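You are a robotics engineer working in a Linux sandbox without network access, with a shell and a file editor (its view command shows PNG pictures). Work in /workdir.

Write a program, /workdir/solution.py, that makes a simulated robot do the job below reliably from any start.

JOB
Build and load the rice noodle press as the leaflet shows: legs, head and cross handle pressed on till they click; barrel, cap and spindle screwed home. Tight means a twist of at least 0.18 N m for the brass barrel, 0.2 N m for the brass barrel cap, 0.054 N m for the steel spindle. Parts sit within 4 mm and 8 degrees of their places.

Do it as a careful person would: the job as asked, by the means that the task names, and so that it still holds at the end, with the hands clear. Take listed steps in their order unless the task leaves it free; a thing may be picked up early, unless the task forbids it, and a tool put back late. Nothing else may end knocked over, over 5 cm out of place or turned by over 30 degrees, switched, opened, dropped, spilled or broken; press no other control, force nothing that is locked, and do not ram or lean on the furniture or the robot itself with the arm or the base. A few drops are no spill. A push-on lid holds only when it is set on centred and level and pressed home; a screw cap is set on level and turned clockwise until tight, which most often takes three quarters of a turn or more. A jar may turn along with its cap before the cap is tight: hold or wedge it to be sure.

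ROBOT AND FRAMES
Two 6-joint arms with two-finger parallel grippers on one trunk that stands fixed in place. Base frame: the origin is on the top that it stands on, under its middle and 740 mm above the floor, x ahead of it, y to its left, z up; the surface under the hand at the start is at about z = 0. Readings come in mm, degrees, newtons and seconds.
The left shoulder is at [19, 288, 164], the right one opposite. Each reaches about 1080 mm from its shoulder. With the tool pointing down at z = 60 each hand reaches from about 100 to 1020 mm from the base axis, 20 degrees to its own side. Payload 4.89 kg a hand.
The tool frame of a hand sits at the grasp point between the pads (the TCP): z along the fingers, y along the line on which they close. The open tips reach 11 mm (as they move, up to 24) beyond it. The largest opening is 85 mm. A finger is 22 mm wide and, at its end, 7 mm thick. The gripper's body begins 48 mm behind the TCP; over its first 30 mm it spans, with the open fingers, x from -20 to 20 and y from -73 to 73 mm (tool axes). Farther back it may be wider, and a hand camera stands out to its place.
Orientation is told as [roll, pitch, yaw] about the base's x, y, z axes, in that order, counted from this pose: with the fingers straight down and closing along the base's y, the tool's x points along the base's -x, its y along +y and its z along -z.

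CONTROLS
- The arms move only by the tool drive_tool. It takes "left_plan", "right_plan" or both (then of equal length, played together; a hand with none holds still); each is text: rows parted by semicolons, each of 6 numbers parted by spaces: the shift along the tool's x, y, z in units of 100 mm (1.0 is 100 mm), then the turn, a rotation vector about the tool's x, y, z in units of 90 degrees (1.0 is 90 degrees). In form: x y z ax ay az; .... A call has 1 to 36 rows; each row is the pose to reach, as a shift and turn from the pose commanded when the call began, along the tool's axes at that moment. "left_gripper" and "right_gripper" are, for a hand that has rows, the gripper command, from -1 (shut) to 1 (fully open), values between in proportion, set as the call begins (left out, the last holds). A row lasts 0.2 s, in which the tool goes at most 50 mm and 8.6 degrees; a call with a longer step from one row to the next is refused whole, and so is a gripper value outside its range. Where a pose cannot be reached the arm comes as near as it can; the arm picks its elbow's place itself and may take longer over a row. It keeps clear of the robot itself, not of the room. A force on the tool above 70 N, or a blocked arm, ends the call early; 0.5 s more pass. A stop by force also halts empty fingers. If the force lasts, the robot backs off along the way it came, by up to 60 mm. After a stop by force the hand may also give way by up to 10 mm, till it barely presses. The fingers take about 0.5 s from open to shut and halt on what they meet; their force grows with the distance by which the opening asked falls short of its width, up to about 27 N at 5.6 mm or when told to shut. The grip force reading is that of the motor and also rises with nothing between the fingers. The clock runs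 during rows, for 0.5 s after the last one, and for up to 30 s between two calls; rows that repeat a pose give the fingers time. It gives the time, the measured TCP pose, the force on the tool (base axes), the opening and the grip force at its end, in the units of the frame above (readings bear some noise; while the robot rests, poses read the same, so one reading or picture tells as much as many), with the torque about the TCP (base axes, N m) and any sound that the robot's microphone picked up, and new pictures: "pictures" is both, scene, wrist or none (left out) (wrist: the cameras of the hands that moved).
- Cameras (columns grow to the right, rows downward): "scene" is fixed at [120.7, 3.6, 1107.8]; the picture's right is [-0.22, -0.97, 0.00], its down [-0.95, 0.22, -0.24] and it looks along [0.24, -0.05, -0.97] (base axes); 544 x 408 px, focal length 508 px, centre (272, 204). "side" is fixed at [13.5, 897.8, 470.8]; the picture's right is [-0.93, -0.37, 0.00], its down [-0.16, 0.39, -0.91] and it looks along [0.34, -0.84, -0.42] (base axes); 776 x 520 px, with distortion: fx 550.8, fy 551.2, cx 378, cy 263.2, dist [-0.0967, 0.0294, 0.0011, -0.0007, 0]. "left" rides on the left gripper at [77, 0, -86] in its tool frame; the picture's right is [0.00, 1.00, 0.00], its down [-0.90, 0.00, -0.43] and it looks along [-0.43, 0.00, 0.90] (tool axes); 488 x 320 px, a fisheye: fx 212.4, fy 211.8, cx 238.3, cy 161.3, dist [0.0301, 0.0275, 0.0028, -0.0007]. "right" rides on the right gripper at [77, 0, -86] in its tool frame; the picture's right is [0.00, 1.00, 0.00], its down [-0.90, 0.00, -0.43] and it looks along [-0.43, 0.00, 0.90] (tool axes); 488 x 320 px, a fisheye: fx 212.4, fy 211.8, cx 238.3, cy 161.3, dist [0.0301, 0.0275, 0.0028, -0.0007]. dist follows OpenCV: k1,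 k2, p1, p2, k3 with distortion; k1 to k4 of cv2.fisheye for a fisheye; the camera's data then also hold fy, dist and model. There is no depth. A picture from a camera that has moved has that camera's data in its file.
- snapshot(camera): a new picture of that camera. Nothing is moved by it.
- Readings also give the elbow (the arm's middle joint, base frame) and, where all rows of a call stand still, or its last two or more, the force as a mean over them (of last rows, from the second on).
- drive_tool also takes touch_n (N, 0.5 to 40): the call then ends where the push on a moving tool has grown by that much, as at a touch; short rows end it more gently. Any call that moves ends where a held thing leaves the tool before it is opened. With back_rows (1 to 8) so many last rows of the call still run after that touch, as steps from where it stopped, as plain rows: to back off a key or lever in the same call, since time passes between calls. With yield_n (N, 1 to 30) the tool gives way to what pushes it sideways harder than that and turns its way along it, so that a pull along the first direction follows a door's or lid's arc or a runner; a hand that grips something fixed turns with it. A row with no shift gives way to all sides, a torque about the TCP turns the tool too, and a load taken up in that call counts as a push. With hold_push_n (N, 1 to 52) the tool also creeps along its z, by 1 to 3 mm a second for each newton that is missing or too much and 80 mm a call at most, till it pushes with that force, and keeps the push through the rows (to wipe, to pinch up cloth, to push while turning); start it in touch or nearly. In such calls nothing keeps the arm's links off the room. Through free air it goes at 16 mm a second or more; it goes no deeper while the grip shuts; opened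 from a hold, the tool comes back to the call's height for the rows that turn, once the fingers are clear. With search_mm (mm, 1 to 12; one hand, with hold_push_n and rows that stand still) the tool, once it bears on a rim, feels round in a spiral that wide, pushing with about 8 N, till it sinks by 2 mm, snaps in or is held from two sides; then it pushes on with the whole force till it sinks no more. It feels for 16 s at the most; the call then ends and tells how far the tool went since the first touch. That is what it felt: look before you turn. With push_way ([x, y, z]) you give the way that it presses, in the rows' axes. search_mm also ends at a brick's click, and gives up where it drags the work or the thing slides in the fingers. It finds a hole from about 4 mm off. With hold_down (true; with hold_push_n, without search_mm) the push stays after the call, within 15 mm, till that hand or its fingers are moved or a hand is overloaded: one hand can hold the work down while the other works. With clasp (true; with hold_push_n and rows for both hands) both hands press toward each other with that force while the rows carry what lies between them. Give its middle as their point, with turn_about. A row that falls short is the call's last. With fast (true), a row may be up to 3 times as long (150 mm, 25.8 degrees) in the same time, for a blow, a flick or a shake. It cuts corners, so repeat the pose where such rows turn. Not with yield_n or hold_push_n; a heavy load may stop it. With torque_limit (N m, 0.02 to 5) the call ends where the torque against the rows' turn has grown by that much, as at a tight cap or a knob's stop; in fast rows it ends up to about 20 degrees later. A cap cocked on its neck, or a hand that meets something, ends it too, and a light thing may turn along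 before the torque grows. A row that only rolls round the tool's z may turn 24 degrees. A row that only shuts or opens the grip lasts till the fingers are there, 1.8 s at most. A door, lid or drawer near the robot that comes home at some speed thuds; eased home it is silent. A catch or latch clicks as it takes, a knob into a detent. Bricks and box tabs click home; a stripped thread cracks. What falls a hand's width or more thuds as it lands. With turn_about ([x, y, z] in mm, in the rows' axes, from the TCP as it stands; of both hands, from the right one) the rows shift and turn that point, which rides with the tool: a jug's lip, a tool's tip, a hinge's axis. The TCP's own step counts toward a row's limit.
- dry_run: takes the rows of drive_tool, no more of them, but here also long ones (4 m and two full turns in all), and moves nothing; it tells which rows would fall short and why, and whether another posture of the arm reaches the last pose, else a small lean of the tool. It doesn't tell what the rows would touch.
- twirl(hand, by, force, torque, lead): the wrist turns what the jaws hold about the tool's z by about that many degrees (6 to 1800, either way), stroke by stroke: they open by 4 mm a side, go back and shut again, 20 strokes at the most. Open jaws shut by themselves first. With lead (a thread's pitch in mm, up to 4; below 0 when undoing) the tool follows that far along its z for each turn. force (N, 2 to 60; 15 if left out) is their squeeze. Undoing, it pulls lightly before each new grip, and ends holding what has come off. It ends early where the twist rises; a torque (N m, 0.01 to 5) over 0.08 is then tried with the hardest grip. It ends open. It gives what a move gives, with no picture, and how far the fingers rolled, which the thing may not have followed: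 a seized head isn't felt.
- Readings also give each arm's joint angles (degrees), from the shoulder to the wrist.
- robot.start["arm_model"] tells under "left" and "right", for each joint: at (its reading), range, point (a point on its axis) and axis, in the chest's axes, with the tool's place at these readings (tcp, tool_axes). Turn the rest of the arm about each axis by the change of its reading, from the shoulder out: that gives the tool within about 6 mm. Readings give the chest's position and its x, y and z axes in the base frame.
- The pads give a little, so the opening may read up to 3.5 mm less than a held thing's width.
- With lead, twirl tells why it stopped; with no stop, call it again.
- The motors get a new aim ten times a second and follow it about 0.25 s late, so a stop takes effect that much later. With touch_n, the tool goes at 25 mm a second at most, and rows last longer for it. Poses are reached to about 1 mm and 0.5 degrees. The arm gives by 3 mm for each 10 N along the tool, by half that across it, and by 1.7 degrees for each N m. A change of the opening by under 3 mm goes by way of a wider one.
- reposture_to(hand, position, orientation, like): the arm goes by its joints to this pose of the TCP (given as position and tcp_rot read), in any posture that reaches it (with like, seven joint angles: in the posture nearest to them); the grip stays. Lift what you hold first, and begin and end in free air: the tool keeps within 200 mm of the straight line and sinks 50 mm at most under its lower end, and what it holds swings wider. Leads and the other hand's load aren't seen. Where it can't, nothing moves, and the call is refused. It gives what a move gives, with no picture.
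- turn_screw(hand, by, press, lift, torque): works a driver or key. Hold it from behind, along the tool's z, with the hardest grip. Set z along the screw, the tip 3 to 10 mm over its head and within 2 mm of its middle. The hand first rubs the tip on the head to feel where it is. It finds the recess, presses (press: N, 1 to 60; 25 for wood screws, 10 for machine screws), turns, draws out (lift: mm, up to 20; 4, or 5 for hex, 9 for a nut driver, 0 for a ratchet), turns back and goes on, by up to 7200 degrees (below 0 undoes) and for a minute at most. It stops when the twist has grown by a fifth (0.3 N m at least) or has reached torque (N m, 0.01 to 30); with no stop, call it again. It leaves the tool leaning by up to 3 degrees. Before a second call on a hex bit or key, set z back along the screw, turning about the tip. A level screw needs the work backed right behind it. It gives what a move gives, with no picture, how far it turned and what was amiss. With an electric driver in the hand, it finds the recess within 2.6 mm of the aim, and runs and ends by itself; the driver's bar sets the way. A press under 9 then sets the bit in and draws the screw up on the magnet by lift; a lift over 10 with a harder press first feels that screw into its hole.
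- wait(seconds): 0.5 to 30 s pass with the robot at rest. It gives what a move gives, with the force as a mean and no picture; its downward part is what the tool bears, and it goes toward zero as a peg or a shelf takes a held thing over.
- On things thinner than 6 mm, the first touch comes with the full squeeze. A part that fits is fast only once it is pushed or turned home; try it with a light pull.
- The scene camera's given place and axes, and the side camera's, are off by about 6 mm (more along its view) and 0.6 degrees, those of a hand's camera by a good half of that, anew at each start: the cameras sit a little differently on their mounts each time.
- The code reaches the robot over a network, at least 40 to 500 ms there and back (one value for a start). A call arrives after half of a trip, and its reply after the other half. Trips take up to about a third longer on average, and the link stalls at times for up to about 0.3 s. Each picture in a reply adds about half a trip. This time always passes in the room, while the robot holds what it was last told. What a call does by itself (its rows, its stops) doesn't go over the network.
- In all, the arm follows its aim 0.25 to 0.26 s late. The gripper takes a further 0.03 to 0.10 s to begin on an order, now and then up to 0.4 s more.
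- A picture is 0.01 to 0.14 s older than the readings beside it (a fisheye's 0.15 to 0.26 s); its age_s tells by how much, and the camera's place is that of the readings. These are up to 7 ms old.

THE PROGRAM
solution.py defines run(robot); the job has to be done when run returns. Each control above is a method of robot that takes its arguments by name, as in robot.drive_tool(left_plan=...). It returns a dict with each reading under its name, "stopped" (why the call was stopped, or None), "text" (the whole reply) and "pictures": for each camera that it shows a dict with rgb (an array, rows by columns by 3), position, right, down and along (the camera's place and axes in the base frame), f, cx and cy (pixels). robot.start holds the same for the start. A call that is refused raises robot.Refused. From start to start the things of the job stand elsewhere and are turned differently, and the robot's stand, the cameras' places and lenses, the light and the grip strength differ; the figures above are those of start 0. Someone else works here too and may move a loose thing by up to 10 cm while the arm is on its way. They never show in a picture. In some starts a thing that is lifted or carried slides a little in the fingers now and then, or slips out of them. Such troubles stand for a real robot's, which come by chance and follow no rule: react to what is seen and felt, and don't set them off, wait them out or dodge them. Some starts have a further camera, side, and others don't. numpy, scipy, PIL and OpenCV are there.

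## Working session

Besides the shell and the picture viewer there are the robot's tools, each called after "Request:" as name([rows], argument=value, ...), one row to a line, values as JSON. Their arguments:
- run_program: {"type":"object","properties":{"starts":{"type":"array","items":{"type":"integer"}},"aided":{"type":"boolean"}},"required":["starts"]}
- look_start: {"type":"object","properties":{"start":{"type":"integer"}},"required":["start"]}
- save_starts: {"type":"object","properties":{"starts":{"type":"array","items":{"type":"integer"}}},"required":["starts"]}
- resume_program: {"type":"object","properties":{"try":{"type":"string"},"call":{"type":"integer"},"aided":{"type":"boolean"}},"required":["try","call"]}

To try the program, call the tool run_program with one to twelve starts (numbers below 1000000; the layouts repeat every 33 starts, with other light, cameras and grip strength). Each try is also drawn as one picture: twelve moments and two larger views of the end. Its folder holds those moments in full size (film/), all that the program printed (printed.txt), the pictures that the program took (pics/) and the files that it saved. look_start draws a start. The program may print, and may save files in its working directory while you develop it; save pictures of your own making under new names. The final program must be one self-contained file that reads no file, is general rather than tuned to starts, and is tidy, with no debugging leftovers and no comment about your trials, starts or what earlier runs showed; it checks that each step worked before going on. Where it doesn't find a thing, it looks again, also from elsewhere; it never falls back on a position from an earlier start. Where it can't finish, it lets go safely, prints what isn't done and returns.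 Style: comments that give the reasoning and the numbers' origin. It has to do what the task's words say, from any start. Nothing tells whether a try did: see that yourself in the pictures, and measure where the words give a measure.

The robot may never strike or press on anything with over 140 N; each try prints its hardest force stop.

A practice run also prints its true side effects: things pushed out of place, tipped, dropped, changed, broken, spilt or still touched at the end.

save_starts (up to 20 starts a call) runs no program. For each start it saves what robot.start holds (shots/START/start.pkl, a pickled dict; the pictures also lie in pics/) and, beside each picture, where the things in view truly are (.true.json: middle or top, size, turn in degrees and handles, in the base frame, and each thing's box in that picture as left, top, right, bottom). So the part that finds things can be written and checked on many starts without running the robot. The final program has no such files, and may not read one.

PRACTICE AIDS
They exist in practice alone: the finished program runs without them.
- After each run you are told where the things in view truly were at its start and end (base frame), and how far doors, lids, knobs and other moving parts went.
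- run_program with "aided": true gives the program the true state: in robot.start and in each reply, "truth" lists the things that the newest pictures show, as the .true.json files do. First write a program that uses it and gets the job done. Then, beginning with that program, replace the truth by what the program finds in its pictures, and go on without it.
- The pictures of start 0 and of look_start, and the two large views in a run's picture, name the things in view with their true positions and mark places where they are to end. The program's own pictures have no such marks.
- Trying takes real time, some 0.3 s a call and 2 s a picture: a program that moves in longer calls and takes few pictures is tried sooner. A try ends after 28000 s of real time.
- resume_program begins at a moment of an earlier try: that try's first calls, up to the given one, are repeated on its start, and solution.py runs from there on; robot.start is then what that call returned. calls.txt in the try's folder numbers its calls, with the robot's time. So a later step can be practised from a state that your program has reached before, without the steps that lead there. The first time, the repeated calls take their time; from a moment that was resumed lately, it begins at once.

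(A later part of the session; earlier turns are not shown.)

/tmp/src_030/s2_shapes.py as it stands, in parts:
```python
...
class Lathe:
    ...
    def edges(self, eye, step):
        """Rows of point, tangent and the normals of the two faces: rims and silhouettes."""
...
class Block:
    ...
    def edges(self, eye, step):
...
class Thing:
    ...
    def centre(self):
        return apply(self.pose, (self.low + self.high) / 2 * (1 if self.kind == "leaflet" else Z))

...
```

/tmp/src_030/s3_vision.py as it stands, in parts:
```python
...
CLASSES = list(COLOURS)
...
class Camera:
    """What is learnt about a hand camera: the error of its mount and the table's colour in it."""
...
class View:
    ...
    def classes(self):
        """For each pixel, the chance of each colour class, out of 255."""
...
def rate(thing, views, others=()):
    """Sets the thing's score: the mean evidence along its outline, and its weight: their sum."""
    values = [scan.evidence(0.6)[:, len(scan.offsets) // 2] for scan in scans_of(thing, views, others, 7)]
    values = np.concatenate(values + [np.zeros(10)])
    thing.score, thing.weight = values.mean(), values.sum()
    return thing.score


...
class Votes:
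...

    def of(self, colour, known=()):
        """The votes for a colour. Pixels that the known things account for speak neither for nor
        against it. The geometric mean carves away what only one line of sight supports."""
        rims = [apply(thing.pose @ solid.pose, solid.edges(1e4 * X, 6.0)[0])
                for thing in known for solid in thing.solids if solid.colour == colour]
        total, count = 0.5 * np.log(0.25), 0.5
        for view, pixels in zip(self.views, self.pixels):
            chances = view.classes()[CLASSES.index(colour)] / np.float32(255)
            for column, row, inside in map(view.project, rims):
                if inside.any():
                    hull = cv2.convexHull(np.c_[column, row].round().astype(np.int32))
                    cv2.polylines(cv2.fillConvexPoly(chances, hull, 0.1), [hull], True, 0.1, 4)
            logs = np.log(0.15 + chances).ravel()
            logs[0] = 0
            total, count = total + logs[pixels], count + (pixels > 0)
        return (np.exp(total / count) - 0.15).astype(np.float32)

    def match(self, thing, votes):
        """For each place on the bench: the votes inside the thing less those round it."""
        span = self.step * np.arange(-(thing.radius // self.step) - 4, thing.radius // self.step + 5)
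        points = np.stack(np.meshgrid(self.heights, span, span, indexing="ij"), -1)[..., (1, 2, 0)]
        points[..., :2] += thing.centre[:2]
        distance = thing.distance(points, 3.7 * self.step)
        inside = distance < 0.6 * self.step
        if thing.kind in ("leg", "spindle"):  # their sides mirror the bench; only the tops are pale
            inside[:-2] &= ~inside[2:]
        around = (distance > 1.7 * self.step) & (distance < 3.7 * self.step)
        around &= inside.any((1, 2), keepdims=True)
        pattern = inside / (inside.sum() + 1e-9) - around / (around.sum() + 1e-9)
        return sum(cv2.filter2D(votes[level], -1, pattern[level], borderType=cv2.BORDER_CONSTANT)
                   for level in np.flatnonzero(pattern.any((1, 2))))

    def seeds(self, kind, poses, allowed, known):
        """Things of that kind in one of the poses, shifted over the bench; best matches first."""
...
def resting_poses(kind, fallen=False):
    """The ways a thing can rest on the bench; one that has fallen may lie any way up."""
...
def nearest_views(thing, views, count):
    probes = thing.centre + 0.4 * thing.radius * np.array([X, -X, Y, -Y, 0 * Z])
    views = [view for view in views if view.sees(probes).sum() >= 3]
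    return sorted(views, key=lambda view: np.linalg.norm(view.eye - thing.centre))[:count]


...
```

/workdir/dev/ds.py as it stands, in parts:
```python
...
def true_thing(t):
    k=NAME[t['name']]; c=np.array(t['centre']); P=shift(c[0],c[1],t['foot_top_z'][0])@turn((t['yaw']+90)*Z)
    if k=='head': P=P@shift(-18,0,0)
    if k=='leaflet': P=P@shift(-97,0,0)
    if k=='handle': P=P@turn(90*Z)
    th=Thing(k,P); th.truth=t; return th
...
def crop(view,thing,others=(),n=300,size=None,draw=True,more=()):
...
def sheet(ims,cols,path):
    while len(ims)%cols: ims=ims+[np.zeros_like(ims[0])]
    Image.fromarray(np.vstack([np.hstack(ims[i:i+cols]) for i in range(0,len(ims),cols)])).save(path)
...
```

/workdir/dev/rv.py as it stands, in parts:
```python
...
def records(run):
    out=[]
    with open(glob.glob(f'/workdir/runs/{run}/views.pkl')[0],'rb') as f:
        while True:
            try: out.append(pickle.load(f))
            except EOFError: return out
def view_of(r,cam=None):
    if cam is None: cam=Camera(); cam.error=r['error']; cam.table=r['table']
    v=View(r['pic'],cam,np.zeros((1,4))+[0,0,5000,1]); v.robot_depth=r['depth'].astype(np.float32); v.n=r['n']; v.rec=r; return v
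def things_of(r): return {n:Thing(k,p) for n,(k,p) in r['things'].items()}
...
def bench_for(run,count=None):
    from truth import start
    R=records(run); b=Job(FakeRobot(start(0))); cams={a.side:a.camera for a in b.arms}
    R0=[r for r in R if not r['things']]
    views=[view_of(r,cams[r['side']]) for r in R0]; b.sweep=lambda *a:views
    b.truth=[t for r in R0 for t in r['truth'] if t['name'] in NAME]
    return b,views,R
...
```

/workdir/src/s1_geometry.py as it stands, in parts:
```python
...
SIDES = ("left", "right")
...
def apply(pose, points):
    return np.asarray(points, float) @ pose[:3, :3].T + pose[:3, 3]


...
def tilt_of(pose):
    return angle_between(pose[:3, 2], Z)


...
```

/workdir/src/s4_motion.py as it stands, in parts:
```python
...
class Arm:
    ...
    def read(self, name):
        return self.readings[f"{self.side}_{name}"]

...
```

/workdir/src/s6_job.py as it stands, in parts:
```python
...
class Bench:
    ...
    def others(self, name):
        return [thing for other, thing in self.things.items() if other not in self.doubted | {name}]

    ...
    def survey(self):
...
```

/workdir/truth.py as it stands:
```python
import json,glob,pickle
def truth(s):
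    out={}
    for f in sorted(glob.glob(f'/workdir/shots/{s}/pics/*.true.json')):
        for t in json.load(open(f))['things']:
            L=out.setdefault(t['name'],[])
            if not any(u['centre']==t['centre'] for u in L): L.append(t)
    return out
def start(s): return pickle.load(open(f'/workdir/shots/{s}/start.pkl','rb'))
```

```bash
cd /workdir && sed -n 330,660p src/s6_job.py; cat dev/main_dev.py dev/rv.py dev/build.sh
```

```text
        """A part that lies against an arm's foot would catch on it, so it is drawn 20 mm clear."""
        rims = self.things[arm.load].surface(4.0)
        foot = SHOULDER * MIRROR["left" if rims[0, 1] > 0 else "right"]
        outward = min((rims - foot) * (X + Y), key=np.linalg.norm)
        aside = unit(outward) * max(0, FOOT_RADIUS + 20 - np.linalg.norm(outward))
        arm.line(shift(20 * Z + aside) @ arm.aim, 0.2, rest=0)
        arm.line(shift(0, 0, 70) @ arm.aim, 0.5)
        self.check_hold(arm)

    def holds(self, arm, width):
        # Empty fingers read 0.2 mm, the dish's wall 4; the pads give by up to 3.5 mm.
        return abs(arm.opening - width) < 3.5 if width else 1.2 < arm.opening < 8

    def check_hold(self, arm):
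        if not self.holds(arm, PARTS[kind_of(arm.load)].width):
            raise Slipped(f"the {arm.load} has slipped out of the fingers")

    def let_go(self, arm):
        width, arm.load = PARTS[kind_of(arm.load)].width, None
        arm.set_opening(width + (GAPE if width == 0 else 10))
        arm.back_off()

    def bring(self, arm, name, seat):
        """Carries the part to just over its mate; returns the tool's pose with the part seated."""
        part = PARTS[kind_of(name)]
        for _ in range(4):
            planned = self.things["base"].pose @ seat @ inverse(arm.hold)
            arm.travel(shift(0, 0, part.rim - part.seat + 45) @ planned)
            self.check_hold(arm)
            view = arm.look()
            if not self.fit_load(arm, view) and self.goes < 2:
                raise Trouble(f"the {name} is not in the fingers as it was taken")
            self.confirm("base", view)
            self.clear_doubts()
            base = self.things["base"].pose
            seated = base @ seat @ inverse(arm.hold)
            if gap(seated, planned) < 8 and turn_between(seated, planned) < 8:
                near = shift(0, 0, part.rim - part.seat + 5) @ seated
                arm.line(shift(0, 0, 12) @ near, 0.3, rest=0)
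                if arm.line(near, 0.1, touch_n=4)["arrived"]:
                    arm.settle(near, 0.45)
                return seated
            seats = self.seats(name)
            costs = place_costs(arm, name, [base @ other for other in seats], inverse(arm.hold), True)
            if np.isinf(costs).all():
                raise Trouble(f"the {name} can't be put in as it is held")
            seat = seats[np.argmin(costs + [0.2 * turn_between(seat, other) for other in seats])]
        raise Trouble("the press is not where it was seen")

    def lower(self, arm, seated):
        """Lowers the part until it touches or is as deep as the fingers can take it. If it bears
        on the rim, it feels for the hole. Returns whether it is in."""
        kind = kind_of(arm.load)
        goal = seated[2, 3] + let_go_height(kind, inverse(arm.hold)) - PARTS[kind].seat
        touch, slack = 12 if kind in CLICKERS else 4, 6 if kind == "dish" else 3
        arm.line(shift(0, 0, goal - 3 - arm.pose[2, 3]) @ arm.aim, 0.06, touch_n=touch)
        if arm.pose[2, 3] > goal + slack and kind != "dish":
            arm.drive([arm.aim] * 3, hold_push_n=max(touch, 9), search_mm=3.5, push_way=arm.downward)
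        self.check_hold(arm)
        return arm.pose[2, 3] < goal + slack

    def put_in(self, name):
        """One go at bringing a part from the bench into its place. Returns whether it is there."""
        plan, in_press = self.take(name)
        arm = plan.arm
        if not in_press:
            return self.set_aside(arm, plan.place)
        seat = self.nearest_seat(name, plan.place)
        for _ in range(3):
            if self.lower(arm, self.bring(arm, name, seat)):
                break
            seat = self.nearest_seat(name, self.things[name].pose)
            arm.line(shift(0, 0, 30) @ arm.aim, 0.2)
        else:
            return self.set_aside(arm)
        if name in THREADS:
            return self.check_seated(name, self.screw_home(arm, name))
        self.let_go(arm)
        return self.check_seated(name)

    def nearest_seat(self, name, pose):
        on_base = inverse(self.things["base"].pose) @ pose
        return min(self.seats(name), key=lambda seat: turn_between(seat, on_base))

    def set_aside(self, arm, place=None):
        """Puts the held part down on a free spot."""
        name, tool = arm.load, inverse(arm.hold)
        for places in handier_places(self.room, name) if place is None else ():
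            places += [shift(0, 0, 10) @ other for other in places]  # should the fingers reach lower
            costs = place_costs(arm, name, places, tool, False)
            if np.isfinite(costs).any():
                place = places[np.argmin(costs + [5 * other[2, 3] for other in places])]
                break
        if place is None:
            raise Trouble(f"there is no room to put the {name} down")
        arm.travel(shift(0, 0, 60) @ place @ tool)
        self.check_hold(arm)
        self.fit_load(arm, arm.look())
        arm.line(shift(0, 0, 15) @ place @ inverse(arm.hold), 0.3)
        arm.line(shift(0, 0, -22) @ arm.aim, 0.06, touch_n=3)
        self.let_go(arm)
        self.doubted.add(name)
        return False

    def check_seated(self, name, fast=True):
        """Looks whether the part that was let go at the press sits in its place. If it doesn't, it
        is noted where it is, or as lost. One that isn't fast counts as lying loose there."""
        last, kind, others = self.things[name], kind_of(name), self.others(name)
        seat = self.nearest_seat(name, last.pose)
        place = self.things["base"].pose @ seat
        views = [arm.look() for arm in self.arms if not arm.parked]
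        within = 3.5
        if kind == "dish":  # nothing centres it, so it is measured finely, from two sides
            views, within = views + self.look_at(place[:3, 3], views), min(3.5, 2.6 + 0.3 * self.goes)
        for attempt in range(4):
            seated = Thing(kind, place)
            seated.play = np.diag([2, 2, 2, 2, 2, 4])
            slide(seated, views, others, grid(yaw=20 * (kind == "handle")))
            adjust([seated], views, others)
            sits = rate(seated, views, others) > POOR_SCORE and tilt_of(seated.pose) < 6 \
                and gap(seated.pose, place) < within
            best = seated
            if not sits or seated.score < 1.5 * FAIR_SCORE or not fast:
                tries = [Thing(kind, moved(pose, last.centre, np.r_[0, 0, 0, lean]))
                         for pose in (place, last.pose) for lean in (0 * Z, *15 * heading(np.arange(0, 360, 60)))]
                for near in sorted(tries, key=lambda near: -slide(near, views, others, grid(8, 8, 8)))[:3]:
                    near.play = LOOSE
                    adjust([near], views, others)
                    if rate(near, views, others) > FAIR_SCORE and near.weight > 1.3 * best.weight + 10:
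                        best, sits = near, gap(near.pose, place) < within and tilt_of(near.pose) < 6
            if sits and fast:
                self.things[name], self.built[name] = Thing(kind, place), seat
                return True
            if best.score > FAIR_SCORE and len(views) > 1:
                self.things[name], best.play, best.inspected, best.views = best, LOOSE, True, views
                if attempt > 1 or kind not in SUNK or gap(best.pose, place) > 45:
                    return False
                self.press(best.centre + best.high[2] / 2 * Z, 0, 4)  # it may just have caught on a rim
                views = []
            views += self.look_at(seated.centre, views)
        self.mislay(name)
        return False

    def mislay(self, name):
        """The part has fallen; it will be looked for from the spot under its last place."""
        thing = self.things[name]
        thing.pose = shift(0, 0, -lowest(thing)) @ thing.pose
        self.doubted.add(name)
        self.fallen.add(name)

    def screwing_pose(self, arm, name, axis):
        """The arm and the tool's pose, on the seated part, from which a whole stroke is free."""
        part, choices = PARTS[name], []
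        for other in self.arms:
            starts = [axis @ grasp_pose(name, Grasp(part.holds[0], azimuth, 0, 0))
                      for azimuth in range(0, 360, 15)]
            ways = [[shift(0, 0, 60) @ start] + [start @ turn(a * Z) for a in np.linspace(0, STROKE + 20, 7)]
                    for start in starts]
            costs = ways_cost(other, ways, part.width + 10, (name,)) + 30 * (other is not arm)
            choices.append((costs.min(), other, starts[costs.argmin()]))
        cost, arm, start = min(choices, key=lambda choice: choice[0])
        if np.isinf(cost):
            raise Trouble(f"there is no room to turn the {name}")
        return arm, start

    def screw_home(self, arm, name):
        """Starts the thread as the part is held, then turns it stroke by stroke. Returns whether it
        came tight at the thread's end; if it jams before, it is turned out again."""
        part, thread, pose = PARTS[name], THREADS[name], self.things[name].pose
        middle = (pose[:2, 3] + self.things["base"].pose[:2, 3]) / 2
        travel, turned, tight = 360 * thread.turns, 0.0, False
        rows = [pose @ turn(-angle * Z) @ inverse(pose) @ arm.aim
                for angle in np.linspace(0, FIRST_STROKE, 11)[1:]]
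        if np.isfinite(ways_cost(arm, [[arm.aim, *rows[3::3]]], part.width, (name,), 0)[0]):
            arm.drive(rows, hold_push_n=4, push_way=arm.downward)
            turned = FIRST_STROKE
        turner, home = self.screwing_pose(arm, name, shift(*middle, part.seat))
        if turner is not arm or angle_between(arm.aim[:3, 2], -Z) > 4:
            self.let_go(arm)
            turner.travel(shift(0, 0, HOVER) @ home, part.width + GAPE)
            turner.line(shift(0, 0, (travel - turned) * thread.pitch / 360) @ home, 0.2, touch_n=6)
        arm, arm.load = turner, None

        def stroke(angle, squeeze):
            """Takes a new grip and turns; returns the twist at the end, or None with no grip."""
            start = shift(0, 0, max(0, travel - turned) * thread.pitch / 360) @ home
            start = start @ turn(max(0, -angle) * Z)
            arm.set_opening(part.width + 9)
            back = (solve_arm(arm.side, start)[5] - arm.joints[5]) * MIRROR[arm.side][1]
            arm.roll(back, arm.aim[2, 3] - start[2, 3])
            if gap(arm.aim, start) > 2 or turn_between(start, arm.aim) > 1:
                arm.line(start, 0.2, rest=0)
            arm.settle(start)
            arm.set_opening(part.width - squeeze)
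            if not self.holds(arm, part.width):
                return None
            arm.roll(angle, angle * thread.pitch / 360 + 1)  # 1 mm more keeps a push of 3 N on it
            return arm.twist(thread.tight / 2)

        while turned < 1.6 * travel and not tight:
            angle = np.clip(abs(travel + 30 - turned), 50, STROKE)
            # The twist sags by a fifth before it is read. Short of a wide margin, the last strokes
            # are made with the whole squeeze.
            squeeze, margin = (thread.squeeze, 0.06) if turned < travel else (8, 0.015)
            twist = stroke(angle, squeeze)
            if twist is None:
                break
            tight, turned = twist > thread.tight + margin, turned + angle
        while tight and 0 < turned < 0.7 * travel and stroke(-STROKE, 8) is not None:
            turned -= STROKE
        self.things[name].pose = shift(*middle, part.seat + max(0, travel - turned) * thread.pitch / 360)
        arm.set_opening(part.width + 10)
        arm.back_off()
        return tight and turned > 0.7 * travel

    def press(self, point, opening, force):
        """Presses down on a point with the finger tips; slowly, as the stop takes 0.25 s."""
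        choices = []
        for arm in self.arms:
            for lean in (0, 12, 24, 36) if opening == 0 else (0,):
                tools = pointing_poses(point, opening, lean)
                ways = [[shift(0, 0, 4 + lean / 4) @ tool, shift(0, 0, 15) @ tool @ shift(0, 0, -35)]
                        for tool in tools]
                costs = ways_cost(arm, ways, opening) + lean
                for k in np.flatnonzero(np.isfinite(costs)):
                    far = np.abs(solve_arm(arm.side, tools[k]) - arm.joints).max()
                    choices.append((costs[k] + far / 4, arm, ways[k]))
                if np.isfinite(costs).any():
                    break
        if not choices:
            return
        _, arm, (near, away) = min(choices, key=lambda choice: choice[0])
        arm.travel(away, opening)
        arm.line(near, 0.3)
        # Driven straight down, the yielding arm shoves outward with a quarter of its push.
        inward = unit((SHOULDER * MIRROR[arm.side] - point) * (X + Y))
        arm.line(shift(14 * (0.17 * inward - Z)) @ near, 0.02, touch_n=force)
        arm.line(away, 0.3)

    def press_joints(self, rounds, check_all=False):
        """A push of 2 N from the side undoes a clicked joint, so screwing undoes most of them.
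        Each takes again at about 5 N, but only if that goes straight through it. They are pressed
        in turn until the count says that all hold, or, as a snap may go unheard, until two
        rounds have undone none. Returns whether it came to that."""
        joints = [name for name in self.built if kind_of(name) in CLICKERS]
        spots = [apply(self.things[name].pose, self.things[name].high * Z) for name in joints]
        if "head" in joints:  # on its spokes
            spots[3:4] = [apply(self.things["head"].pose @ spoke, (50, 0, 8.7)) for spoke in SPOKES[::-1]]
        quiet = 0
        for k, spot in enumerate(spots * rounds):
            clicked = self.readings["clicked"] = min(self.readings["clicked"], len(joints))
            if clicked == len(joints) and k >= 6 * check_all or quiet == 2 * len(spots):
                return True
            self.press(spot, 0, 7 if k // len(spots) % 2 else 4.5)
            quiet = quiet + 1 if self.readings["clicked"] >= clicked else 0
        return self.readings["clicked"] >= len(joints)

    def free_hands(self, name, slipped):
        """After a go at a part has gone wrong: empties the hands and finds out where the part is.
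        Returns whether it happens to sit in its place."""
        for arm in self.arms:
            arm.aim = arm.pose
        arm = next((arm for arm in self.arms if arm.load), None)
        if arm is None:
            self.doubted.add(name)
            return False
        arm.load = None if slipped else name
        if arm.pose[2, 3] < 300:
            arm.line(shift(0, 0, 30) @ arm.aim, 0.3)
        if not slipped:
            return self.set_aside(arm)
        if np.hypot(*(self.things[name].centre - self.things["base"].centre)[:2]) < 90:
            arm.set_opening(FULL_OPEN)
            return self.check_seated(name, name not in THREADS)
        self.mislay(name)
        return False

    def fit_part(self, name):
        trouble = None
        for self.goes in range(8):
            try:
                if trouble and self.free_hands(name, isinstance(trouble, Slipped)):
                    return
                trouble = None
                if self.put_in(name):
                    return
            except Lost:
                raise
            except Trouble as latest:
                trouble = latest
        raise trouble or Trouble(f"the {name} would not go into its place")

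    def build(self):
        self.survey()
        for name in LEAFLET_ORDER:
            self.fit_part(name)
            if name != "handle":
                self.press_joints(2)
        if not self.press_joints(12, check_all=True):
            raise Trouble("a clicked joint keeps coming loose")


def run(robot):
    job = Job(robot)
    try:
        job.build()
    except (Trouble, robot.Refused) as trouble:
        missing = [name for name in LEAFLET_ORDER if name not in job.built]
        print(f"Not done: {trouble}. Not yet in the press: {', '.join(missing) or 'nothing'}.")
        with contextlib.suppress(Trouble, robot.Refused):
            if any(arm.load for arm in job.arms):
                job.free_hands(missing[0], isinstance(trouble, Slipped))
    for arm in job.arms:
        with contextlib.suppress(Trouble, robot.Refused):
            arm.park()


# ---- dev wrapper: logging only
import time as _time, pickle as _pickle, traceback as _tb
np.set_printoptions(precision=1,suppress=True,linewidth=170,legacy='1.25')
_SKIP=('clock','left_','right_','chest','left joints','right joints','taken','stops so far')
_NAME={'noodle press base':'base','noodle dish':'dish','pierced brass disc':'disc','rice dough roll':'dough','wooden piston':'piston','steel leg':'leg','three-armed press head':'head','brass barrel':'barrel','brass barrel cap':'cap','steel spindle':'spindle','cross handle':'handle','noodle press leaflet':'leaflet','press barrel board':'right board','press frame board':'left board'}
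_G={'truth':[],'views':[],'n':0,'clock':0,'snd':''}
def _log(*a):
    with open('log.txt','a') as f: f.write(' '.join(str(x) for x in a)+'\n')
def _note(*a):
    t=f'[{_G["n"]}|{_G["clock"]:.0f}] '+' '.join(str(x) for x in a); _log('*',t)
    with open('notes.txt','a') as f: f.write(t+'\n')
class _Logged:
    def __init__(s,robot): s.r=robot; s.start=robot.start; s.Refused=robot.Refused
    def __getattr__(s,name):
        def f(**a):
            _G['n']+=1
            short={k:(f'{v.count(";")+1}r[{" ".join("%.3g"%float(x) for x in v.split(";")[-1].split())}]' if k.endswith('_plan') else v) for k,v in a.items()}
            t0=_time.time()
            try: r=getattr(s.r,name)(**a)
            except Exception as e: _note('REFUSED',name,short,e); raise
            _G['clock']=r.get('clock') or _G['clock']
            if name=='snapshot': _G['truth']=r.get('truth') or []
            extra=[l[:150] for l in r.get('text','').split('\n') if not l.startswith(_SKIP)]
            _G['snd']+=''.join('+' if w=='snap' else '-' for w in re.findall('snap|pop',' '.join(l for l in r.get('text','').split('\n') if l.startswith('heard'))))
            x=[x for x in SIDES if x+'_plan' in a]
            _log(f'#{_G["n"]} t={r.get("clock")} r{_time.time()-t0:.1f}',name[:5],' '.join(f'{k}={v}' for k,v in short.items()),*[f'| {r[x+"_position"]} {r[x+"_tcp_rot"]} F{r[x+"_contact_force"]} T{r[x+"_torque"][2]} w{r[x+"_grip_width"]} f{r[x+"_finger_force"]}' for x in x],extra or '')
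            bad=[l for l in extra if any(w in l for w in('leant','blocked','out of reach','left the tool','thud','crack','above'))]
            if bad: _note('!!',bad)
            return r
        return f
def _err(th):
    c=[t for t in _G['truth'] if _NAME.get(t['name'])==th.kind]
    if not c: return ''
    def cen(t): return np.array(t['centre'])-(18*heading(t['yaw']+90) if th.kind=='head' else 0)
    t=min(c,key=lambda t:np.linalg.norm(cen(t)-th.centre)); return f'err{th.centre-cen(t)} tilt {tilt_of(th.pose):.0f}/{t["tilt"]}'
def _wrap(cls,name,after=None,before=None):
    old=getattr(cls,name)
    def new(s,*a,**k):
        b=before(s,*a,**k) if before else None
        r=old(s,*a,**k)
        if after: after(s,r,b,*a,**k)
        return r
    setattr(cls,name,new)
def _look(s,v,b):
    v.n=_G['n']; rec=dict(n=_G['n'],side=s.side,pic=dict(v.picture),tool=s.pose,opening=s.opening,depth=v.robot_depth.astype(np.float16),error=s.camera.error,table=s.camera.table,truth=_G['truth'],things={n:(t.kind,t.pose) for n,t in s.room.things.items()},load=s.load,hold=s.hold)
    with open('views.pkl','ab') as f: _pickle.dump(rec,f)
_wrap(Arm,'look',_look)
_wrap(Bench,'survey',lambda s,r,b:_note('survey',s.room.right_edge,s.room.left_edge,'doubted',s.doubted,[np.r_[a.camera.error[:3,3],turn_of(a.camera.error)] for a in s.arms],'; '.join(f'{n} {t.centre.round()} {t.score:.2f}'+(f' t{tilt_of(t.pose):.0f}' if t.play is LOOSE else '') for n,t in s.things.items())))
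_wrap(Bench,'search',lambda s,r,b,n:_note('found',n,s.things[n].centre,'%.2f'%s.things[n].score,'tilt %.0f'%tilt_of(s.things[n].pose),_err(s.things[n])),lambda s,n:_note('SEARCH',n))
_wrap(Bench,'inspect',lambda s,r,b,n:_note('inspect',n,'%.2f'%s.things[n].score,'tilt %.0f'%tilt_of(s.things[n].pose),_err(s.things[n])))
_wrap(Bench,'as_seen',lambda s,r,b,n,v:r is not None and (_note if r.score<.35 else _log)('  as_seen',n,'%.2f'%r.score,'moved %.1f'%gap(r.pose,s.things[n].pose),_err(s.things[n])))
_wrap(Bench,'confirm',lambda s,r,b,n,v:_note('confirm',n,'%.2f'%s.things[n].score,'moved %.1f'%gap(b,s.things[n].pose),_err(s.things[n])),lambda s,n,v:s.things[n].pose)
_wrap(Job,'plan',lambda s,r,b,n,sh:_note('PLAN',n,r[0].arm.side,tuple(r[0].grasp),'%.0f'%r[0].cost,'' if r[1] else 'STAGE') if r[0] else _note('SHOVE',n))
_wrap(Job,'grip',lambda s,r,b,a,t,w:r or _note('GRIP FAILED',a.opening,(inverse(t)@a.pose)[:3,3]))
_wrap(Bench,'fit_load',lambda s,r,b,a,v:_note('load','%.2f'%s.things[a.load].score,'' if r else 'UNCONFIRMED','d',(a.hold-b)[:3,3],turn_of(a.hold@inverse(b)),_err(s.things[a.load])),lambda s,a,v:a.hold)
_wrap(Job,'lower',lambda s,r,b,a,se:_note('lower',r,f'calls {_G["n"]-b} xyz',(a.pose-se)[:3,3],'clicked',s.readings['clicked']),lambda *a:_G['n'])
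_wrap(Job,'check_seated',lambda s,r,b,n,f=True:_note('seated' if r else 'NOT SEATED',n,_err(s.things[n]),'calls',_G['n']-b,'clicked',s.readings['clicked']),lambda *a:_G['n'])
_wrap(Job,'press',lambda s,r,b,p,o,f,*a:_note('press',p.round(),f,_G['snd'][b:],'->',s.readings['clicked']),lambda s,*a:len(_G['snd']))
_wrap(Job,'free_hands',None,lambda s,n,sl:_note('SLIP' if sl else 'TROUBLE',[(a.load,a.pose[:3,3]) for a in s.arms if a.load]))
_wrap(Job,'screw_home',lambda s,r,b,a,n:_note('screwed' if r else 'NOT TIGHT',n,'twists',_G.pop('tw',[]),'clicked',s.readings['clicked']))
_wrap(Arm,'twist',lambda s,r,b,w:_G.setdefault('tw',[]).append(round(float(r),2)))
_wrap(Job,'set_aside',None,lambda s,a,p=None:_note('ASIDE',a.load))
_oldinit=Trouble.__init__
Trouble.__init__=lambda s,t:(_oldinit(s,t),_note('RAISE',t))[0]
_run=run
def run(robot):
    t0=_time.time()
    try: _run(_Logged(robot))
    except Exception: _note('CRASH',_tb.format_exc()[-1500:]); print('CRASH')
    import resource,os; _note('END real %.0f cpu %.0f rss %d'%(_time.time()-t0,_time.process_time(),resource.getrusage(0).ru_maxrss/1024),os.uname()[1])
# load the looks of a run (views.pkl) for offline replays
import sys,glob,pickle,time,os
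exec(open('/workdir/dev/ds.py').read().replace("s[123]*","s[123456]*"))
def records(run):
    out=[]
    with open(glob.glob(f'/workdir/runs/{run}/views.pkl')[0],'rb') as f:
        while True:
            try: out.append(pickle.load(f))
            except EOFError: return out
def view_of(r,cam=None):
    if cam is None: cam=Camera(); cam.error=r['error']; cam.table=r['table']
    v=View(r['pic'],cam,np.zeros((1,4))+[0,0,5000,1]); v.robot_depth=r['depth'].astype(np.float32); v.n=r['n']; v.rec=r; return v
def things_of(r): return {n:Thing(k,p) for n,(k,p) in r['things'].items()}
class FakeRobot:
    def __init__(s,st): s.start=st
def bench_for(run,count=None):
    from truth import start
    R=records(run); b=Job(FakeRobot(start(0))); cams={a.side:a.camera for a in b.arms}
    R0=[r for r in R if not r['things']]
    views=[view_of(r,cams[r['side']]) for r in R0]; b.sweep=lambda *a:views
    b.truth=[t for r in R0 for t in r['truth'] if t['name'] in NAME]
    return b,views,R
def err(th,truth):
    c=[t for t in truth if NAME.get(t['name'])==th.kind]
    if not c: return np.full(3,np.nan)
    cen=lambda t:np.array(t['centre'])-(18*heading(t['yaw']+90) if th.kind=='head' else 0)
    return min((th.centre-cen(t) for t in c),key=np.linalg.norm)
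sys.path.insert(0,'/workdir')
def job_at(run,k=-1):
    "a Job with the things as recorded at look k"
    from truth import start
    R=records(run); r=R[k] if k<0 else next(x for x in R if x['n']==k); b=Job(FakeRobot(start(0))); b.things.update(things_of(r))
    w=open(f'/workdir/runs/{run}/notes.txt').read().split('survey ')[1].split(); b.room.right_edge,b.room.left_edge=float(w[0]),float(w[1])
    return b,r
np.set_printoptions(precision=1,suppress=True,linewidth=170)
#!/bin/bash
# usage: build.sh main.py [modules...]
cd /workdir; m=$1; shift
if [ $# -eq 0 ]; then cat src/s*.py > solution.py; else for k in "$@"; do cat src/s$k*.py; done > solution.py; fi
[ -n "$m" ] && [ "$m" != "-" ] && cat $m >> solution.py
python3 -c "import ast;ast.parse(open('/workdir/solution.py').read())" && wc -l solution.py; date
```

```bash
cd /workdir && cat dev/ds.py | head -60; cat /tmp/t5.py; grep -n "survey\|SEARCH\|RAISE" runs/031_start15/notes.txt | cut -c1-900; python3 -c "
from truth import *
for t in truth(15): print(t['name'],t['centre'],t['size'],t.get('tilt'))"
```

```text
import sys,glob,pickle,time,os
src=''.join(open(f).read() for f in sorted(glob.glob('/workdir/src/s[123]*.py')))
exec(compile(src,'mod','exec'))
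from PIL import Image
NAME={'noodle press base':'base','noodle dish':'dish','pierced brass disc':'disc','rice dough roll':'dough','wooden piston':'piston','steel leg':'leg','three-armed press head':'head','brass barrel':'barrel','brass barrel cap':'cap','steel spindle':'spindle','cross handle':'handle','noodle press leaflet':'leaflet','press barrel board':'right board','press frame board':'left board'}
def true_thing(t):
    k=NAME[t['name']]; c=np.array(t['centre']); P=shift(c[0],c[1],t['foot_top_z'][0])@turn((t['yaw']+90)*Z)
    if k=='head': P=P@shift(-18,0,0)
    if k=='leaflet': P=P@shift(-97,0,0)
    if k=='handle': P=P@turn(90*Z)
    th=Thing(k,P); th.truth=t; return th
def hand_mask(tool,op):
    h=hand_spheres(op); h=h[h[:,0]<50]; return np.c_[apply(tool,h[:,:3]),h[:,3]+1.5]
def dataset(f):
    D=pickle.load(open(f,'rb')); cams={s:Camera() for s in SIDES}; views=[]; T={}
    for d in D:
        sp=hand_mask(d['tool'],d['opening']); q=solve_arm(d['side'],d['tool'])
        if q is not None:
            c,r=link_spheres(chain(d['side'],q)[1][:6]); sp=np.vstack([sp,np.c_[c[0],r]])
        v=View(d['pic'],cams[d['side']],sp); v.side=d['side']; v.tag=d['tag']; v.tool=d['tool']; v.truth=d.get('truth'); views.append(v)
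        for t in d.get('truth') or []:
            if t['name'] in NAME:
                key=t['name']+(str(round(t['centre'][1]/30)) if t['name']=='steel leg' else '')
                T[key]=t
    for s in SIDES: learn_table_colour([v for v in views if v.side==s and v.tag=='survey'])
    return views,cams,[true_thing(t) for t in T.values()]
def crop(view,thing,others=(),n=300,size=None,draw=True,more=()):
    c=thing.centre; a=unit(c-view.eye); r=unit(np.cross(a,Z if abs(a[2])<.97 else X)); d=np.cross(a,r); size=size or 2.1*thing.radius
    g=(np.arange(n)-n/2+.5)*size/n
    u,v,_=view.project(c+g[None,:,None]*r+g[:,None,None]*d)
    im=np.clip(cv2.remap(view.rgb,u,v,cv2.INTER_CUBIC)-6,0,255).astype(np.uint8).copy()
    if draw:
      for th in (thing,*more):
        p,out,t,b,_=th.outline(view.eye,size/n*5); k=view.sees(p,others); p,b=p[k],b[k]
        q=view.eye+(p-view.eye)*((c-view.eye)@a/((p-view.eye)@a))[:,None]-c
        for x,y,bb in zip(q@r/size*n+n/2-.5,q@d/size*n+n/2-.5,b):
            if 0<=x<n-1 and 0<=y<n-1: im[int(round(y)),int(round(x))]=(255,0,0) if bb else (0,255,255)
    return im
def sheet(ims,cols,path):
    while len(ims)%cols: ims=ims+[np.zeros_like(ims[0])]
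    Image.fromarray(np.vstack([np.hstack(ims[i:i+cols]) for i in range(0,len(ims),cols)])).save(path)
FILES=sorted(glob.glob('/workdir/runs/011_*/data.pkl'))
np.set_printoptions(precision=2,suppress=True,linewidth=150,legacy='1.25')
def calibrated(f,redo=False):
    views,cams,things=dataset(f); c='/tmp/cal_'+f.split('/')[-2]+'.pkl'
    if redo or not os.path.exists(c):
        big=[t for t in things if t.kind in('base','left board','right board')]
        rest=[t for t in things if t not in big and t.truth['tilt']<1 and t.kind!='leaflet']
        vs=[v for v in views if v.tag in('survey','calib')]
        adjust(big,vs,rest,list(cams.values()),(4,2,1,0.6))
        for t in rest: adjust([t],close(views,t,5),big+rest)
        pickle.dump(([t.pose for t in things],[x.error for x in cams.values()]),open(c,'wb'))
    P,E=pickle.load(open(c,'rb'))
    for t,p in zip(things,P): t.pose=p
    for x,e in zip(cams.values(),E): x.error=e
    return views,cams,things
def close(views,t,n):
    vs=[v for v in views if v.sees(t.centre[None])[0]]
    return sorted(vs,key=lambda v:np.linalg.norm(v.eye-t.centre))[:n]
exec(open('/workdir/dev/rv.py').read())
for run,name in (('030_start8','barrel'),('030_start18','barrel'),('030_start22','leg 1')):
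    b,r=job_at(run); th=b.things[name]; t0=time.time(); p,ip=b.plan(name,[]); print(run,p and (p.arm.side,p.grasp,p.cost,p.place[:3,3],p.place[:3,2]),ip,time.time()-t0)
    t0=time.time()
    try: a,s,e=plan_shove(b.arms,name); print('  shove',a.side,s[:3,3],e[:3,3],s[:3,2],time.time()-t0)
    except Trouble as t: print(t,time.time()-t0)
    if p:
      for places in list(handier_places(b.room,name))[3:5]:
        out=[]
        for P in places[::3]:
            th.pose=P; q=plan_move(b.arms,name,[b.things['base'].pose@x for x in b.seats(name)],True); out.append('%.0f'%q.cost)
        print('  onward',P[:3,3],out)
1:[36|68] survey -675.0 480.0 doubted {'spindle'} [array([-0.5,  1.9, -3.9,  0.2, -0.2, -0.2]), array([-0.6,  3.5,  1.2,  0.1,  0.2,  0.3])] leaflet [ 616. -159.  132.] 1.22; base [341. -87.  10.] 1.00; left board [313. 201.  12.] 1.08; right board [ 328. -341.   17.] 1.43; leg 1 [408. 116.  50.] 0.59; leg 2 [404. 186.  50.] 0.73; leg 3 [400. 256.  50.] 0.74; disc [ 237. -251.   23.] 0.80; handle [ 323. -395.   27.] 0.97; head [513. 253.  11.] 0.71; dish [154. 188.  16.] 0.99 t11; barrel [ 391. -264.   46.] 0.93; cap [ 251. -514.   11.] 0.93; piston [ 229. -355.   25.] 1.08; dough [ 402. -490.   17.] 1.25
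2:[36|68] SEARCH spindle
3:[124|303] RAISE the spindle is nowhere to be seenTraceback (most recent call last):
  File "<string>", line 3, in <module>
    for t in truth(15): print(t['name'],t['centre'],t['size'],t.get('tilt'))
                              ~^^^^^^^^
TypeError: string indices must be integers, not 'str'
```

```bash
cd /workdir && cat truth.py; cat > /tmp/t6.py <<'E'
exec(open('/workdir/dev/rv.py').read())
from truth import *
T=truth(15)
T=list(T.values()) if isinstance(T,dict) else T
for t in T: print(t['name'],t['centre'],t.get('size'),t.get('tilt'),t.get('foot_top_z'))
R=records('031_start15'); print(len(R))
sp=[t for t in T if t['name']=='steel spindle'][0]
th=true_thing(sp)
last=R[-1]; others=[t for n,t in things_of(last).items()]
cams={}
for s in SIDES:
    r=[r for r in R if r['side']==s][-1]; c=Camera(); c.error=r['error']; c.table=r['table']; cams[s]=c
V=[view_of(r,cams[r['side']]) for r in R]
near=nearest_views(th,V,12)
ims=[crop(v,th,others,240,size=110,draw=False) for v in near]
sheet(ims,4,'/tmp/a.png')
for v in near: print(v.n, '%.2f'%rate(th,[v],others), np.linalg.norm(v.eye-th.centre).round())
E
python3 /tmp/t6.py
```

```text
import json,glob,pickle
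def truth(s):
    out={}
    for f in sorted(glob.glob(f'/workdir/shots/{s}/pics/*.true.json')):
        for t in json.load(open(f))['things']:
            L=out.setdefault(t['name'],[])
            if not any(u['centre']==t['centre'] for u in L): L.append(t)
    return out
def start(s): return pickle.load(open(f'/workdir/shots/{s}/start.pkl','rb'))Traceback (most recent call last):
  File "/tmp/t6.py", line 5, in <module>
    for t in T: print(t['name'],t['centre'],t.get('size'),t.get('tilt'),t.get('foot_top_z'))
                      ~^^^^^^^^
TypeError: list indices must be integers or slices, not str
```

```bash
cd /workdir && sed -i 's/^T=list(T.values.*$/T=[t for L in T.values() for t in L]/' /tmp/t6.py && python3 /tmp/t6.py
```

```text
noodle press base [341.0, -86.0, 11.0] [188.0, 188.0, 21.0] 0 [0.0, 21.0]
noodle dish [154.0, 188.0, 16.0] [92.0, 90.0, 18.0] 11 [-5.0, 36.0]
pierced brass disc [238.0, -250.0, 23.0] [50.0, 50.0, 6.0] 0 [20.0, 26.0]
rice dough roll [402.0, -490.0, 17.0] [37.0, 36.0, 34.0] 0 [0.0, 34.0]
wooden piston [229.0, -354.0, 25.0] [41.0, 41.0, 26.0] 0 [12.0, 38.0]
steel leg [400.0, 257.0, 50.0] [17.0, 17.0, 72.0] 0 [14.0, 86.0]
steel leg [404.0, 187.0, 50.0] [17.0, 17.0, 72.0] 0 [14.0, 86.0]
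steel leg [408.0, 117.0, 50.0] [17.0, 17.0, 72.0] 0 [14.0, 86.0]
three-armed press head [532.0, 252.0, 12.0] [149.0, 132.0, 23.0] 0 [0.0, 23.0]
brass barrel [391.0, -263.0, 46.0] [51.0, 51.0, 68.0] 0 [12.0, 80.0]
brass barrel cap [250.0, -513.0, 11.0] [60.0, 60.0, 22.0] 0 [0.0, 22.0]
steel spindle [387.0, -424.0, 44.0] [23.0, 23.0, 64.0] 0 [12.0, 76.0]
cross handle [323.0, -395.0, 27.0] [110.0, 22.0, 16.0] 0 [19.0, 35.0]
press barrel board [328.0, -340.0, 17.0] [260.0, 260.0, 34.0] 0 [0.0, 34.0]
noodle press leaflet [644.0, -159.0, 133.0] [420.0, 193.0, 265.0] 0 [0.0, 265.0]
press frame board [313.0, 202.0, 12.0] [300.0, 260.0, 24.0] 0 [0.0, 24.0]
56
83 0.92 297.0
93 0.23 313.0
49 0.72 321.0
3 0.54 323.0
91 0.50 327.0
47 0.70 342.0
51 0.48 352.0
7 0.56 356.0
53 0.46 366.0
9 0.59 370.0
95 0.46 376.0
97 0.38 390.0
```

View /tmp/a.png

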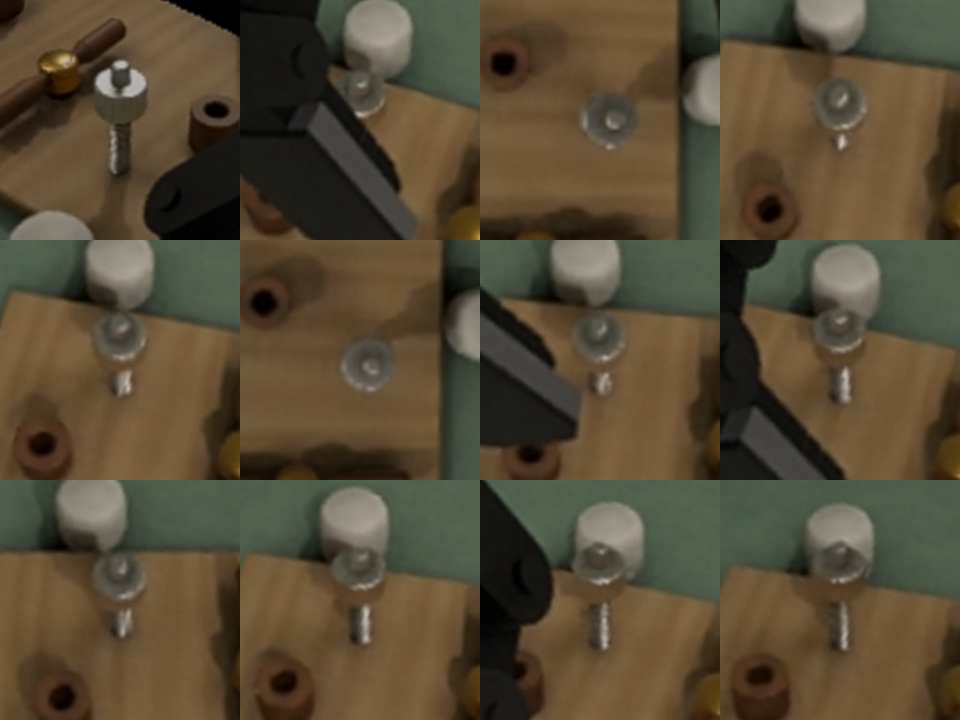

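```bash
cd /workdir && cat > /tmp/t7.py <<'E'
exec(open('/workdir/dev/rv.py').read())
from truth import *
T=[t for L in truth(15).values() for t in L]
b,views,R=bench_for('031_start15')
b.survey()
sp=[t for t in T if t['name']=='steel spindle'][0]; th=true_thing(sp)
votes,allowed=b.votes(views)
for known in (b.others('spindle'),[t for n,t in b.things.items() if n!='dough']):
    v=votes.of('pale',known)
    m=votes.match(th,v)*allowed
    i,j=np.unravel_index(np.linalg.norm(votes.points[0,...,:2]-th.centre[:2],axis=-1).argmin(),m.shape)
    print('match at truth',m[i-1:i+2,j-1:j+2].max(), 'votes',(v[:,i,j]*100).round())
    for s in votes.seeds('spindle',resting_poses('spindle'),allowed,known): print(s.centre,'%.0f'%tilt_of(s.pose))
near=nearest_views(th,views,6)
ims=[]
for v in near:
    ims.append(crop(v,th,(),200,size=110,draw=False))
for cls in ('pale','sheen','table'):
  for v in near:
    rgb=v.rgb; v.rgb=np.dstack([v.classes()[CLASSES.index(cls)].astype(np.float32)]*3); ims.append(crop(v,th,(),200,size=110,draw=False)); v.rgb=rgb
sheet(ims,6,'/tmp/a.png')
E
python3 /tmp/t7.py
```

```text
match at truth 0.086134 votes [ 9. 10. 47. 65. 54. 45. 41. 12. 15. 22. 17. 17. 18. 18. 18.]
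[  58. -667.   22.] 81
[  62. -667.   22.] 81
[ 474. -667.   22.] 81
[ 702. -663.   22.] 81
[ 482. -667.   22.] 81
[  50. -671.   22.] 81
[ 442. -667.   22.] 81
[  34. -671.   22.] 81
[ 582. -663.   22.] 81
[ 402. -667.   22.] 81
match at truth 0.37704194 votes [ 9. 10. 47. 68. 66. 56. 72. 12.  8. 50. 81. 80. 84. 84. 84.]
[ 398. -471.   32.] 0
[ 410. -503.   10.] 81
[  58. -667.   22.] 81
[ 398. -507.   10.] 81
[ 390. -427.   44.] 0
[ 398. -483.   22.] 81
[ 410. -483.   22.] 81
[  62. -667.   22.] 81
[ 474. -667.   22.] 81
[ 702. -663.   22.] 81
```

View /tmp/a.png

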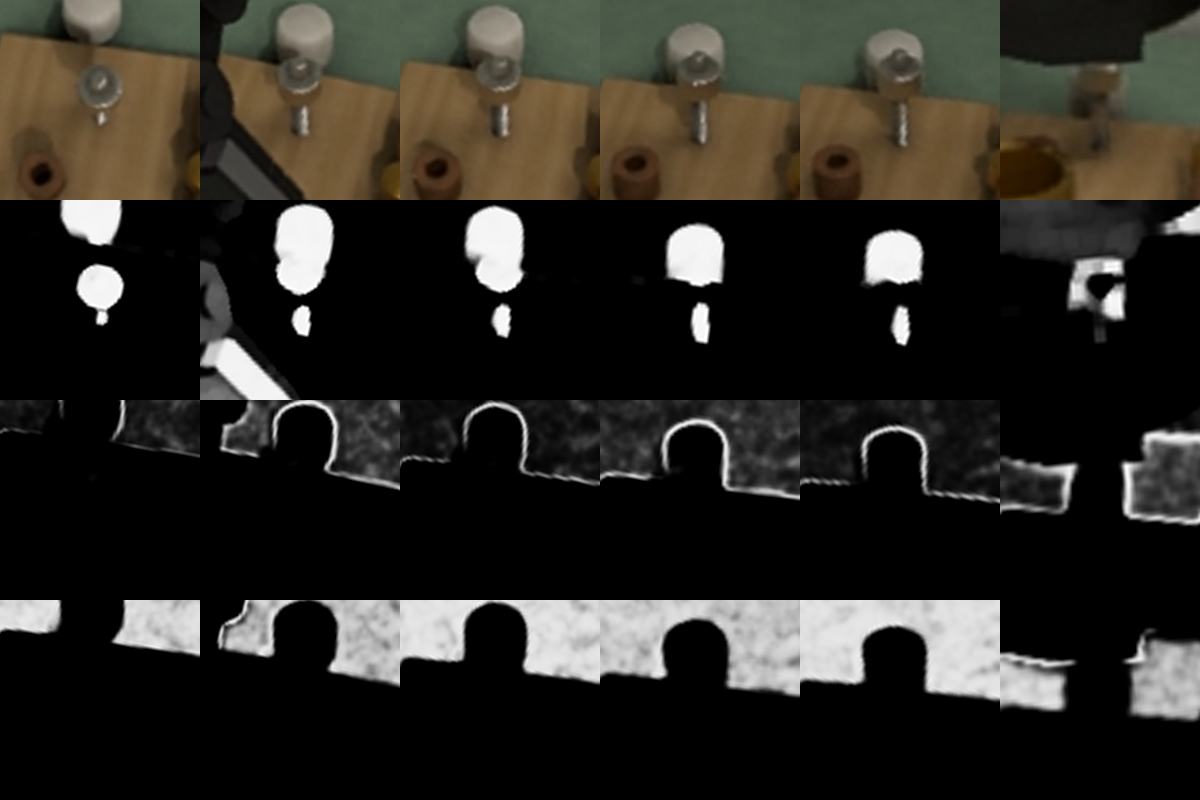

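```bash
cd /workdir && cat dev/survey_test.py; nproc; free -g | head -2; ls runs/*/views.pkl | wc -l; ls runs/*/views.pkl | tr '\n' ' '
```

```text
exec(open('/workdir/dev/rv.py').read())
runs=sys.argv[1:]
for run in runs:
    b,views,R=bench_for(run); t0=time.process_time(); b.survey(); out=[]
    for n,t in b.things.items():
        e=err(t,b.truth)
        if n!='leaflet' and (np.linalg.norm(e[:2])>2 or t.score<.5 or t.play is LOOSE): out.append(f'{n} {e.round(1)} s{t.score:.2f} t{tilt_of(t.pose):.0f}')
    print(run,'%.0fs'%(time.process_time()-t0),'doubted',b.doubted,'; '.join(out),flush=True)
2
               total        used        free      shared  buff/cache   available
Mem:               3           0           3           0           0           3
32
runs/028_start0/views.pkl runs/028_start27/views.pkl runs/029_start0/views.pkl runs/029_start1/views.pkl runs/029_start11/views.pkl runs/029_start14/views.pkl runs/029_start2/views.pkl runs/029_start20/views.pkl runs/029_start22/views.pkl runs/029_start24/views.pkl runs/029_start28/views.pkl runs/029_start3/views.pkl runs/029_start30/views.pkl runs/029_start8/views.pkl runs/030_start0/views.pkl runs/030_start1/views.pkl runs/030_start13/views.pkl runs/030_start14/views.pkl runs/030_start18/views.pkl runs/030_start2/views.pkl runs/030_start22/views.pkl runs/030_start24/views.pkl runs/030_start28/views.pkl runs/030_start3/views.pkl runs/030_start30/views.pkl runs/030_start8/views.pkl runs/031_start12/views.pkl runs/031_start14/views.pkl runs/031_start15/views.pkl runs/031_start20/views.pkl runs/031_start27/views.pkl runs/031_start6/views.pkl 
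```

```bash
cd /workdir && python3 - <<'E'
import re
p='src/s3_vision.py'; s=open(p).read()
old=s[s.index('    def of(self, colour, known=()):'):s.index('    def match(self, thing, votes):')]
new='''    def of(self, colour, known=()):
        """The votes for a colour. Pixels that the known things account for speak neither for nor
        against it, and count for little. The geometric mean carves away what only one line of
        sight supports."""
        rims = [apply(thing.pose @ solid.pose, solid.edges(1e4 * X, 6.0)[0])
                for thing in known for solid in thing.solids if solid.colour == colour]
        total, count = 0.5 * np.log(0.25), 0.5
        for view, pixels in zip(self.views, self.pixels):
            chances = view.classes()[CLASSES.index(colour)] / np.float32(255)
            explained = np.zeros_like(chances)
            for column, row, inside in map(view.project, rims):
                if inside.any():
                    hull = cv2.convexHull(np.c_[column, row].round().astype(np.int32))
                    cv2.polylines(cv2.fillConvexPoly(explained, hull, 1), [hull], True, 1, 4)
            weights = (1 - 0.75 * explained).ravel()
            weights[0] = 0
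            logs = np.log(0.15 + np.where(explained, 0.1, chances)).ravel() * weights
            total, count = total + logs[pixels], count + weights[pixels]
        return (np.exp(total / count) - 0.15).astype(np.float32)

'''
s=s.replace(old,new)
s=s.replace("borderType=cv2.BORDER_CONSTANT)","borderType=cv2.BORDER_REPLICATE)")
open(p,'w').write(s)
E
python3 /tmp/t7.py; (python3 dev/survey_test.py 031_start15 031_start12 031_start14 031_start20 031_start27 031_start6 030_start0 030_start1 030_start13 > /tmp/sa.txt 2>&1 &  python3 dev/survey_test.py 030_start18 030_start2 030_start22 030_start24 030_start28 030_start3 030_start30 030_start8 029_start11 > /tmp/sb.txt 2>&1; wait); cat /tmp/sa.txt /tmp/sb.txt | cut -c1-400
```

```text
match at truth 0.17482099 votes [ 9. 10. 47. 74. 71. 58. 63. 13. 20. 41. 28. 28. 31. 31. 31.]
[ 582. -663.   22.] 81
[ 386. -423.   32.] 0
[ 386. -423.   22.] 81
[ 498. -667.   22.] 81
[ 574. -671.   22.] 81
[ 102. -663.   22.] 81
[ 458. -667.   22.] 81
[ 446. -663.   22.] 81
[ 482. -663.   22.] 81
[ 574. -671.   22.] 81
match at truth -0.004781289 votes [ 3. 10. 10. 10. 10. 10. 10. 10. 10. 10. 10. 10. 10. 10. 48.]
[ 398. -471.   32.] 0
[ 406. -503.   22.] 81
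[ 402. -503.   22.] 81
[ 394. -483.   22.] 81
[ 410. -483.   22.] 81
[ 414. -499.   22.] 81
[ 394. -499.   22.] 81
[ 390. -491.   22.] 81
[ 582. -663.   22.] 81
[ 390. -443.   44.] 0
Still running in the background as job /tmp/bash_jobs.1000/094ee1c61a8b (pid 7905).
```

```bash
cat /tmp/sa.txt /tmp/sb.txt | cut -c1-420
```

```text
031_start15 60s doubted set() dish [nan nan nan] s0.99 t11
031_start12 59s doubted set() head [nan nan nan] s0.55 t6
031_start14 60s doubted set() cap [nan nan nan] s0.92 t16; piston [nan nan nan] s1.29 t25
031_start20 60s doubted set() spindle [nan nan nan] s0.98 t83
031_start27 59s doubted set() head [nan nan nan] s0.53 t8
031_start6 62s doubted set() 
030_start0 56s doubted set() 
030_start1 52s doubted set() head [ 0.3 -1.  -0.5] s0.54 t8; piston [ 1.8 -1.4 -3.7] s0.89 t94
030_start13 53s doubted set() head [ 2.7 -0.7 -0.6] s0.40 t0; barrel [ 0.9  1.1 -0.7] s1.05 t89
030_start18 51s doubted set() barrel [ 1.  -1.2 -3.1] s1.20 t89
030_start2 62s doubted set() dish [ 0.1 -0.2  0.2] s1.00 t22
030_start22 69s doubted set() head [ 0.2 -0.2  0.4] s0.69 t8; cap [ 0.4 -0.  -3. ] s0.75 t16; piston [ 0.5 -0.7 -2.5] s1.21 t34
030_start24 57s doubted set() head [ 1.2  0.1 -3.9] s0.51 t9; barrel [-0.2 -1.5 -0.7] s1.19 t89
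030_start28 65s doubted set() dough [-0.4 -0.1 -0.5] s1.40 t15
030_start3 59s doubted set() piston [2.2 1.2 1.3] s0.99 t35
030_start30 55s doubted set() barrel [-0.5 -0.8  0.5] s0.96 t16; piston [-0.2 -1.3 -0.9] s1.38 t19
030_start8 53s doubted set() barrel [-1.5 -1.3 -2.5] s1.03 t89
029_start11 53s doubted set() head [ 0.3  0.1 -3.8] s0.57 t8; dish [ 0.8 -0.9  0.2] s1.00 t11; dough [ 1.3 -0.8  1.2] s1.10 t88
```

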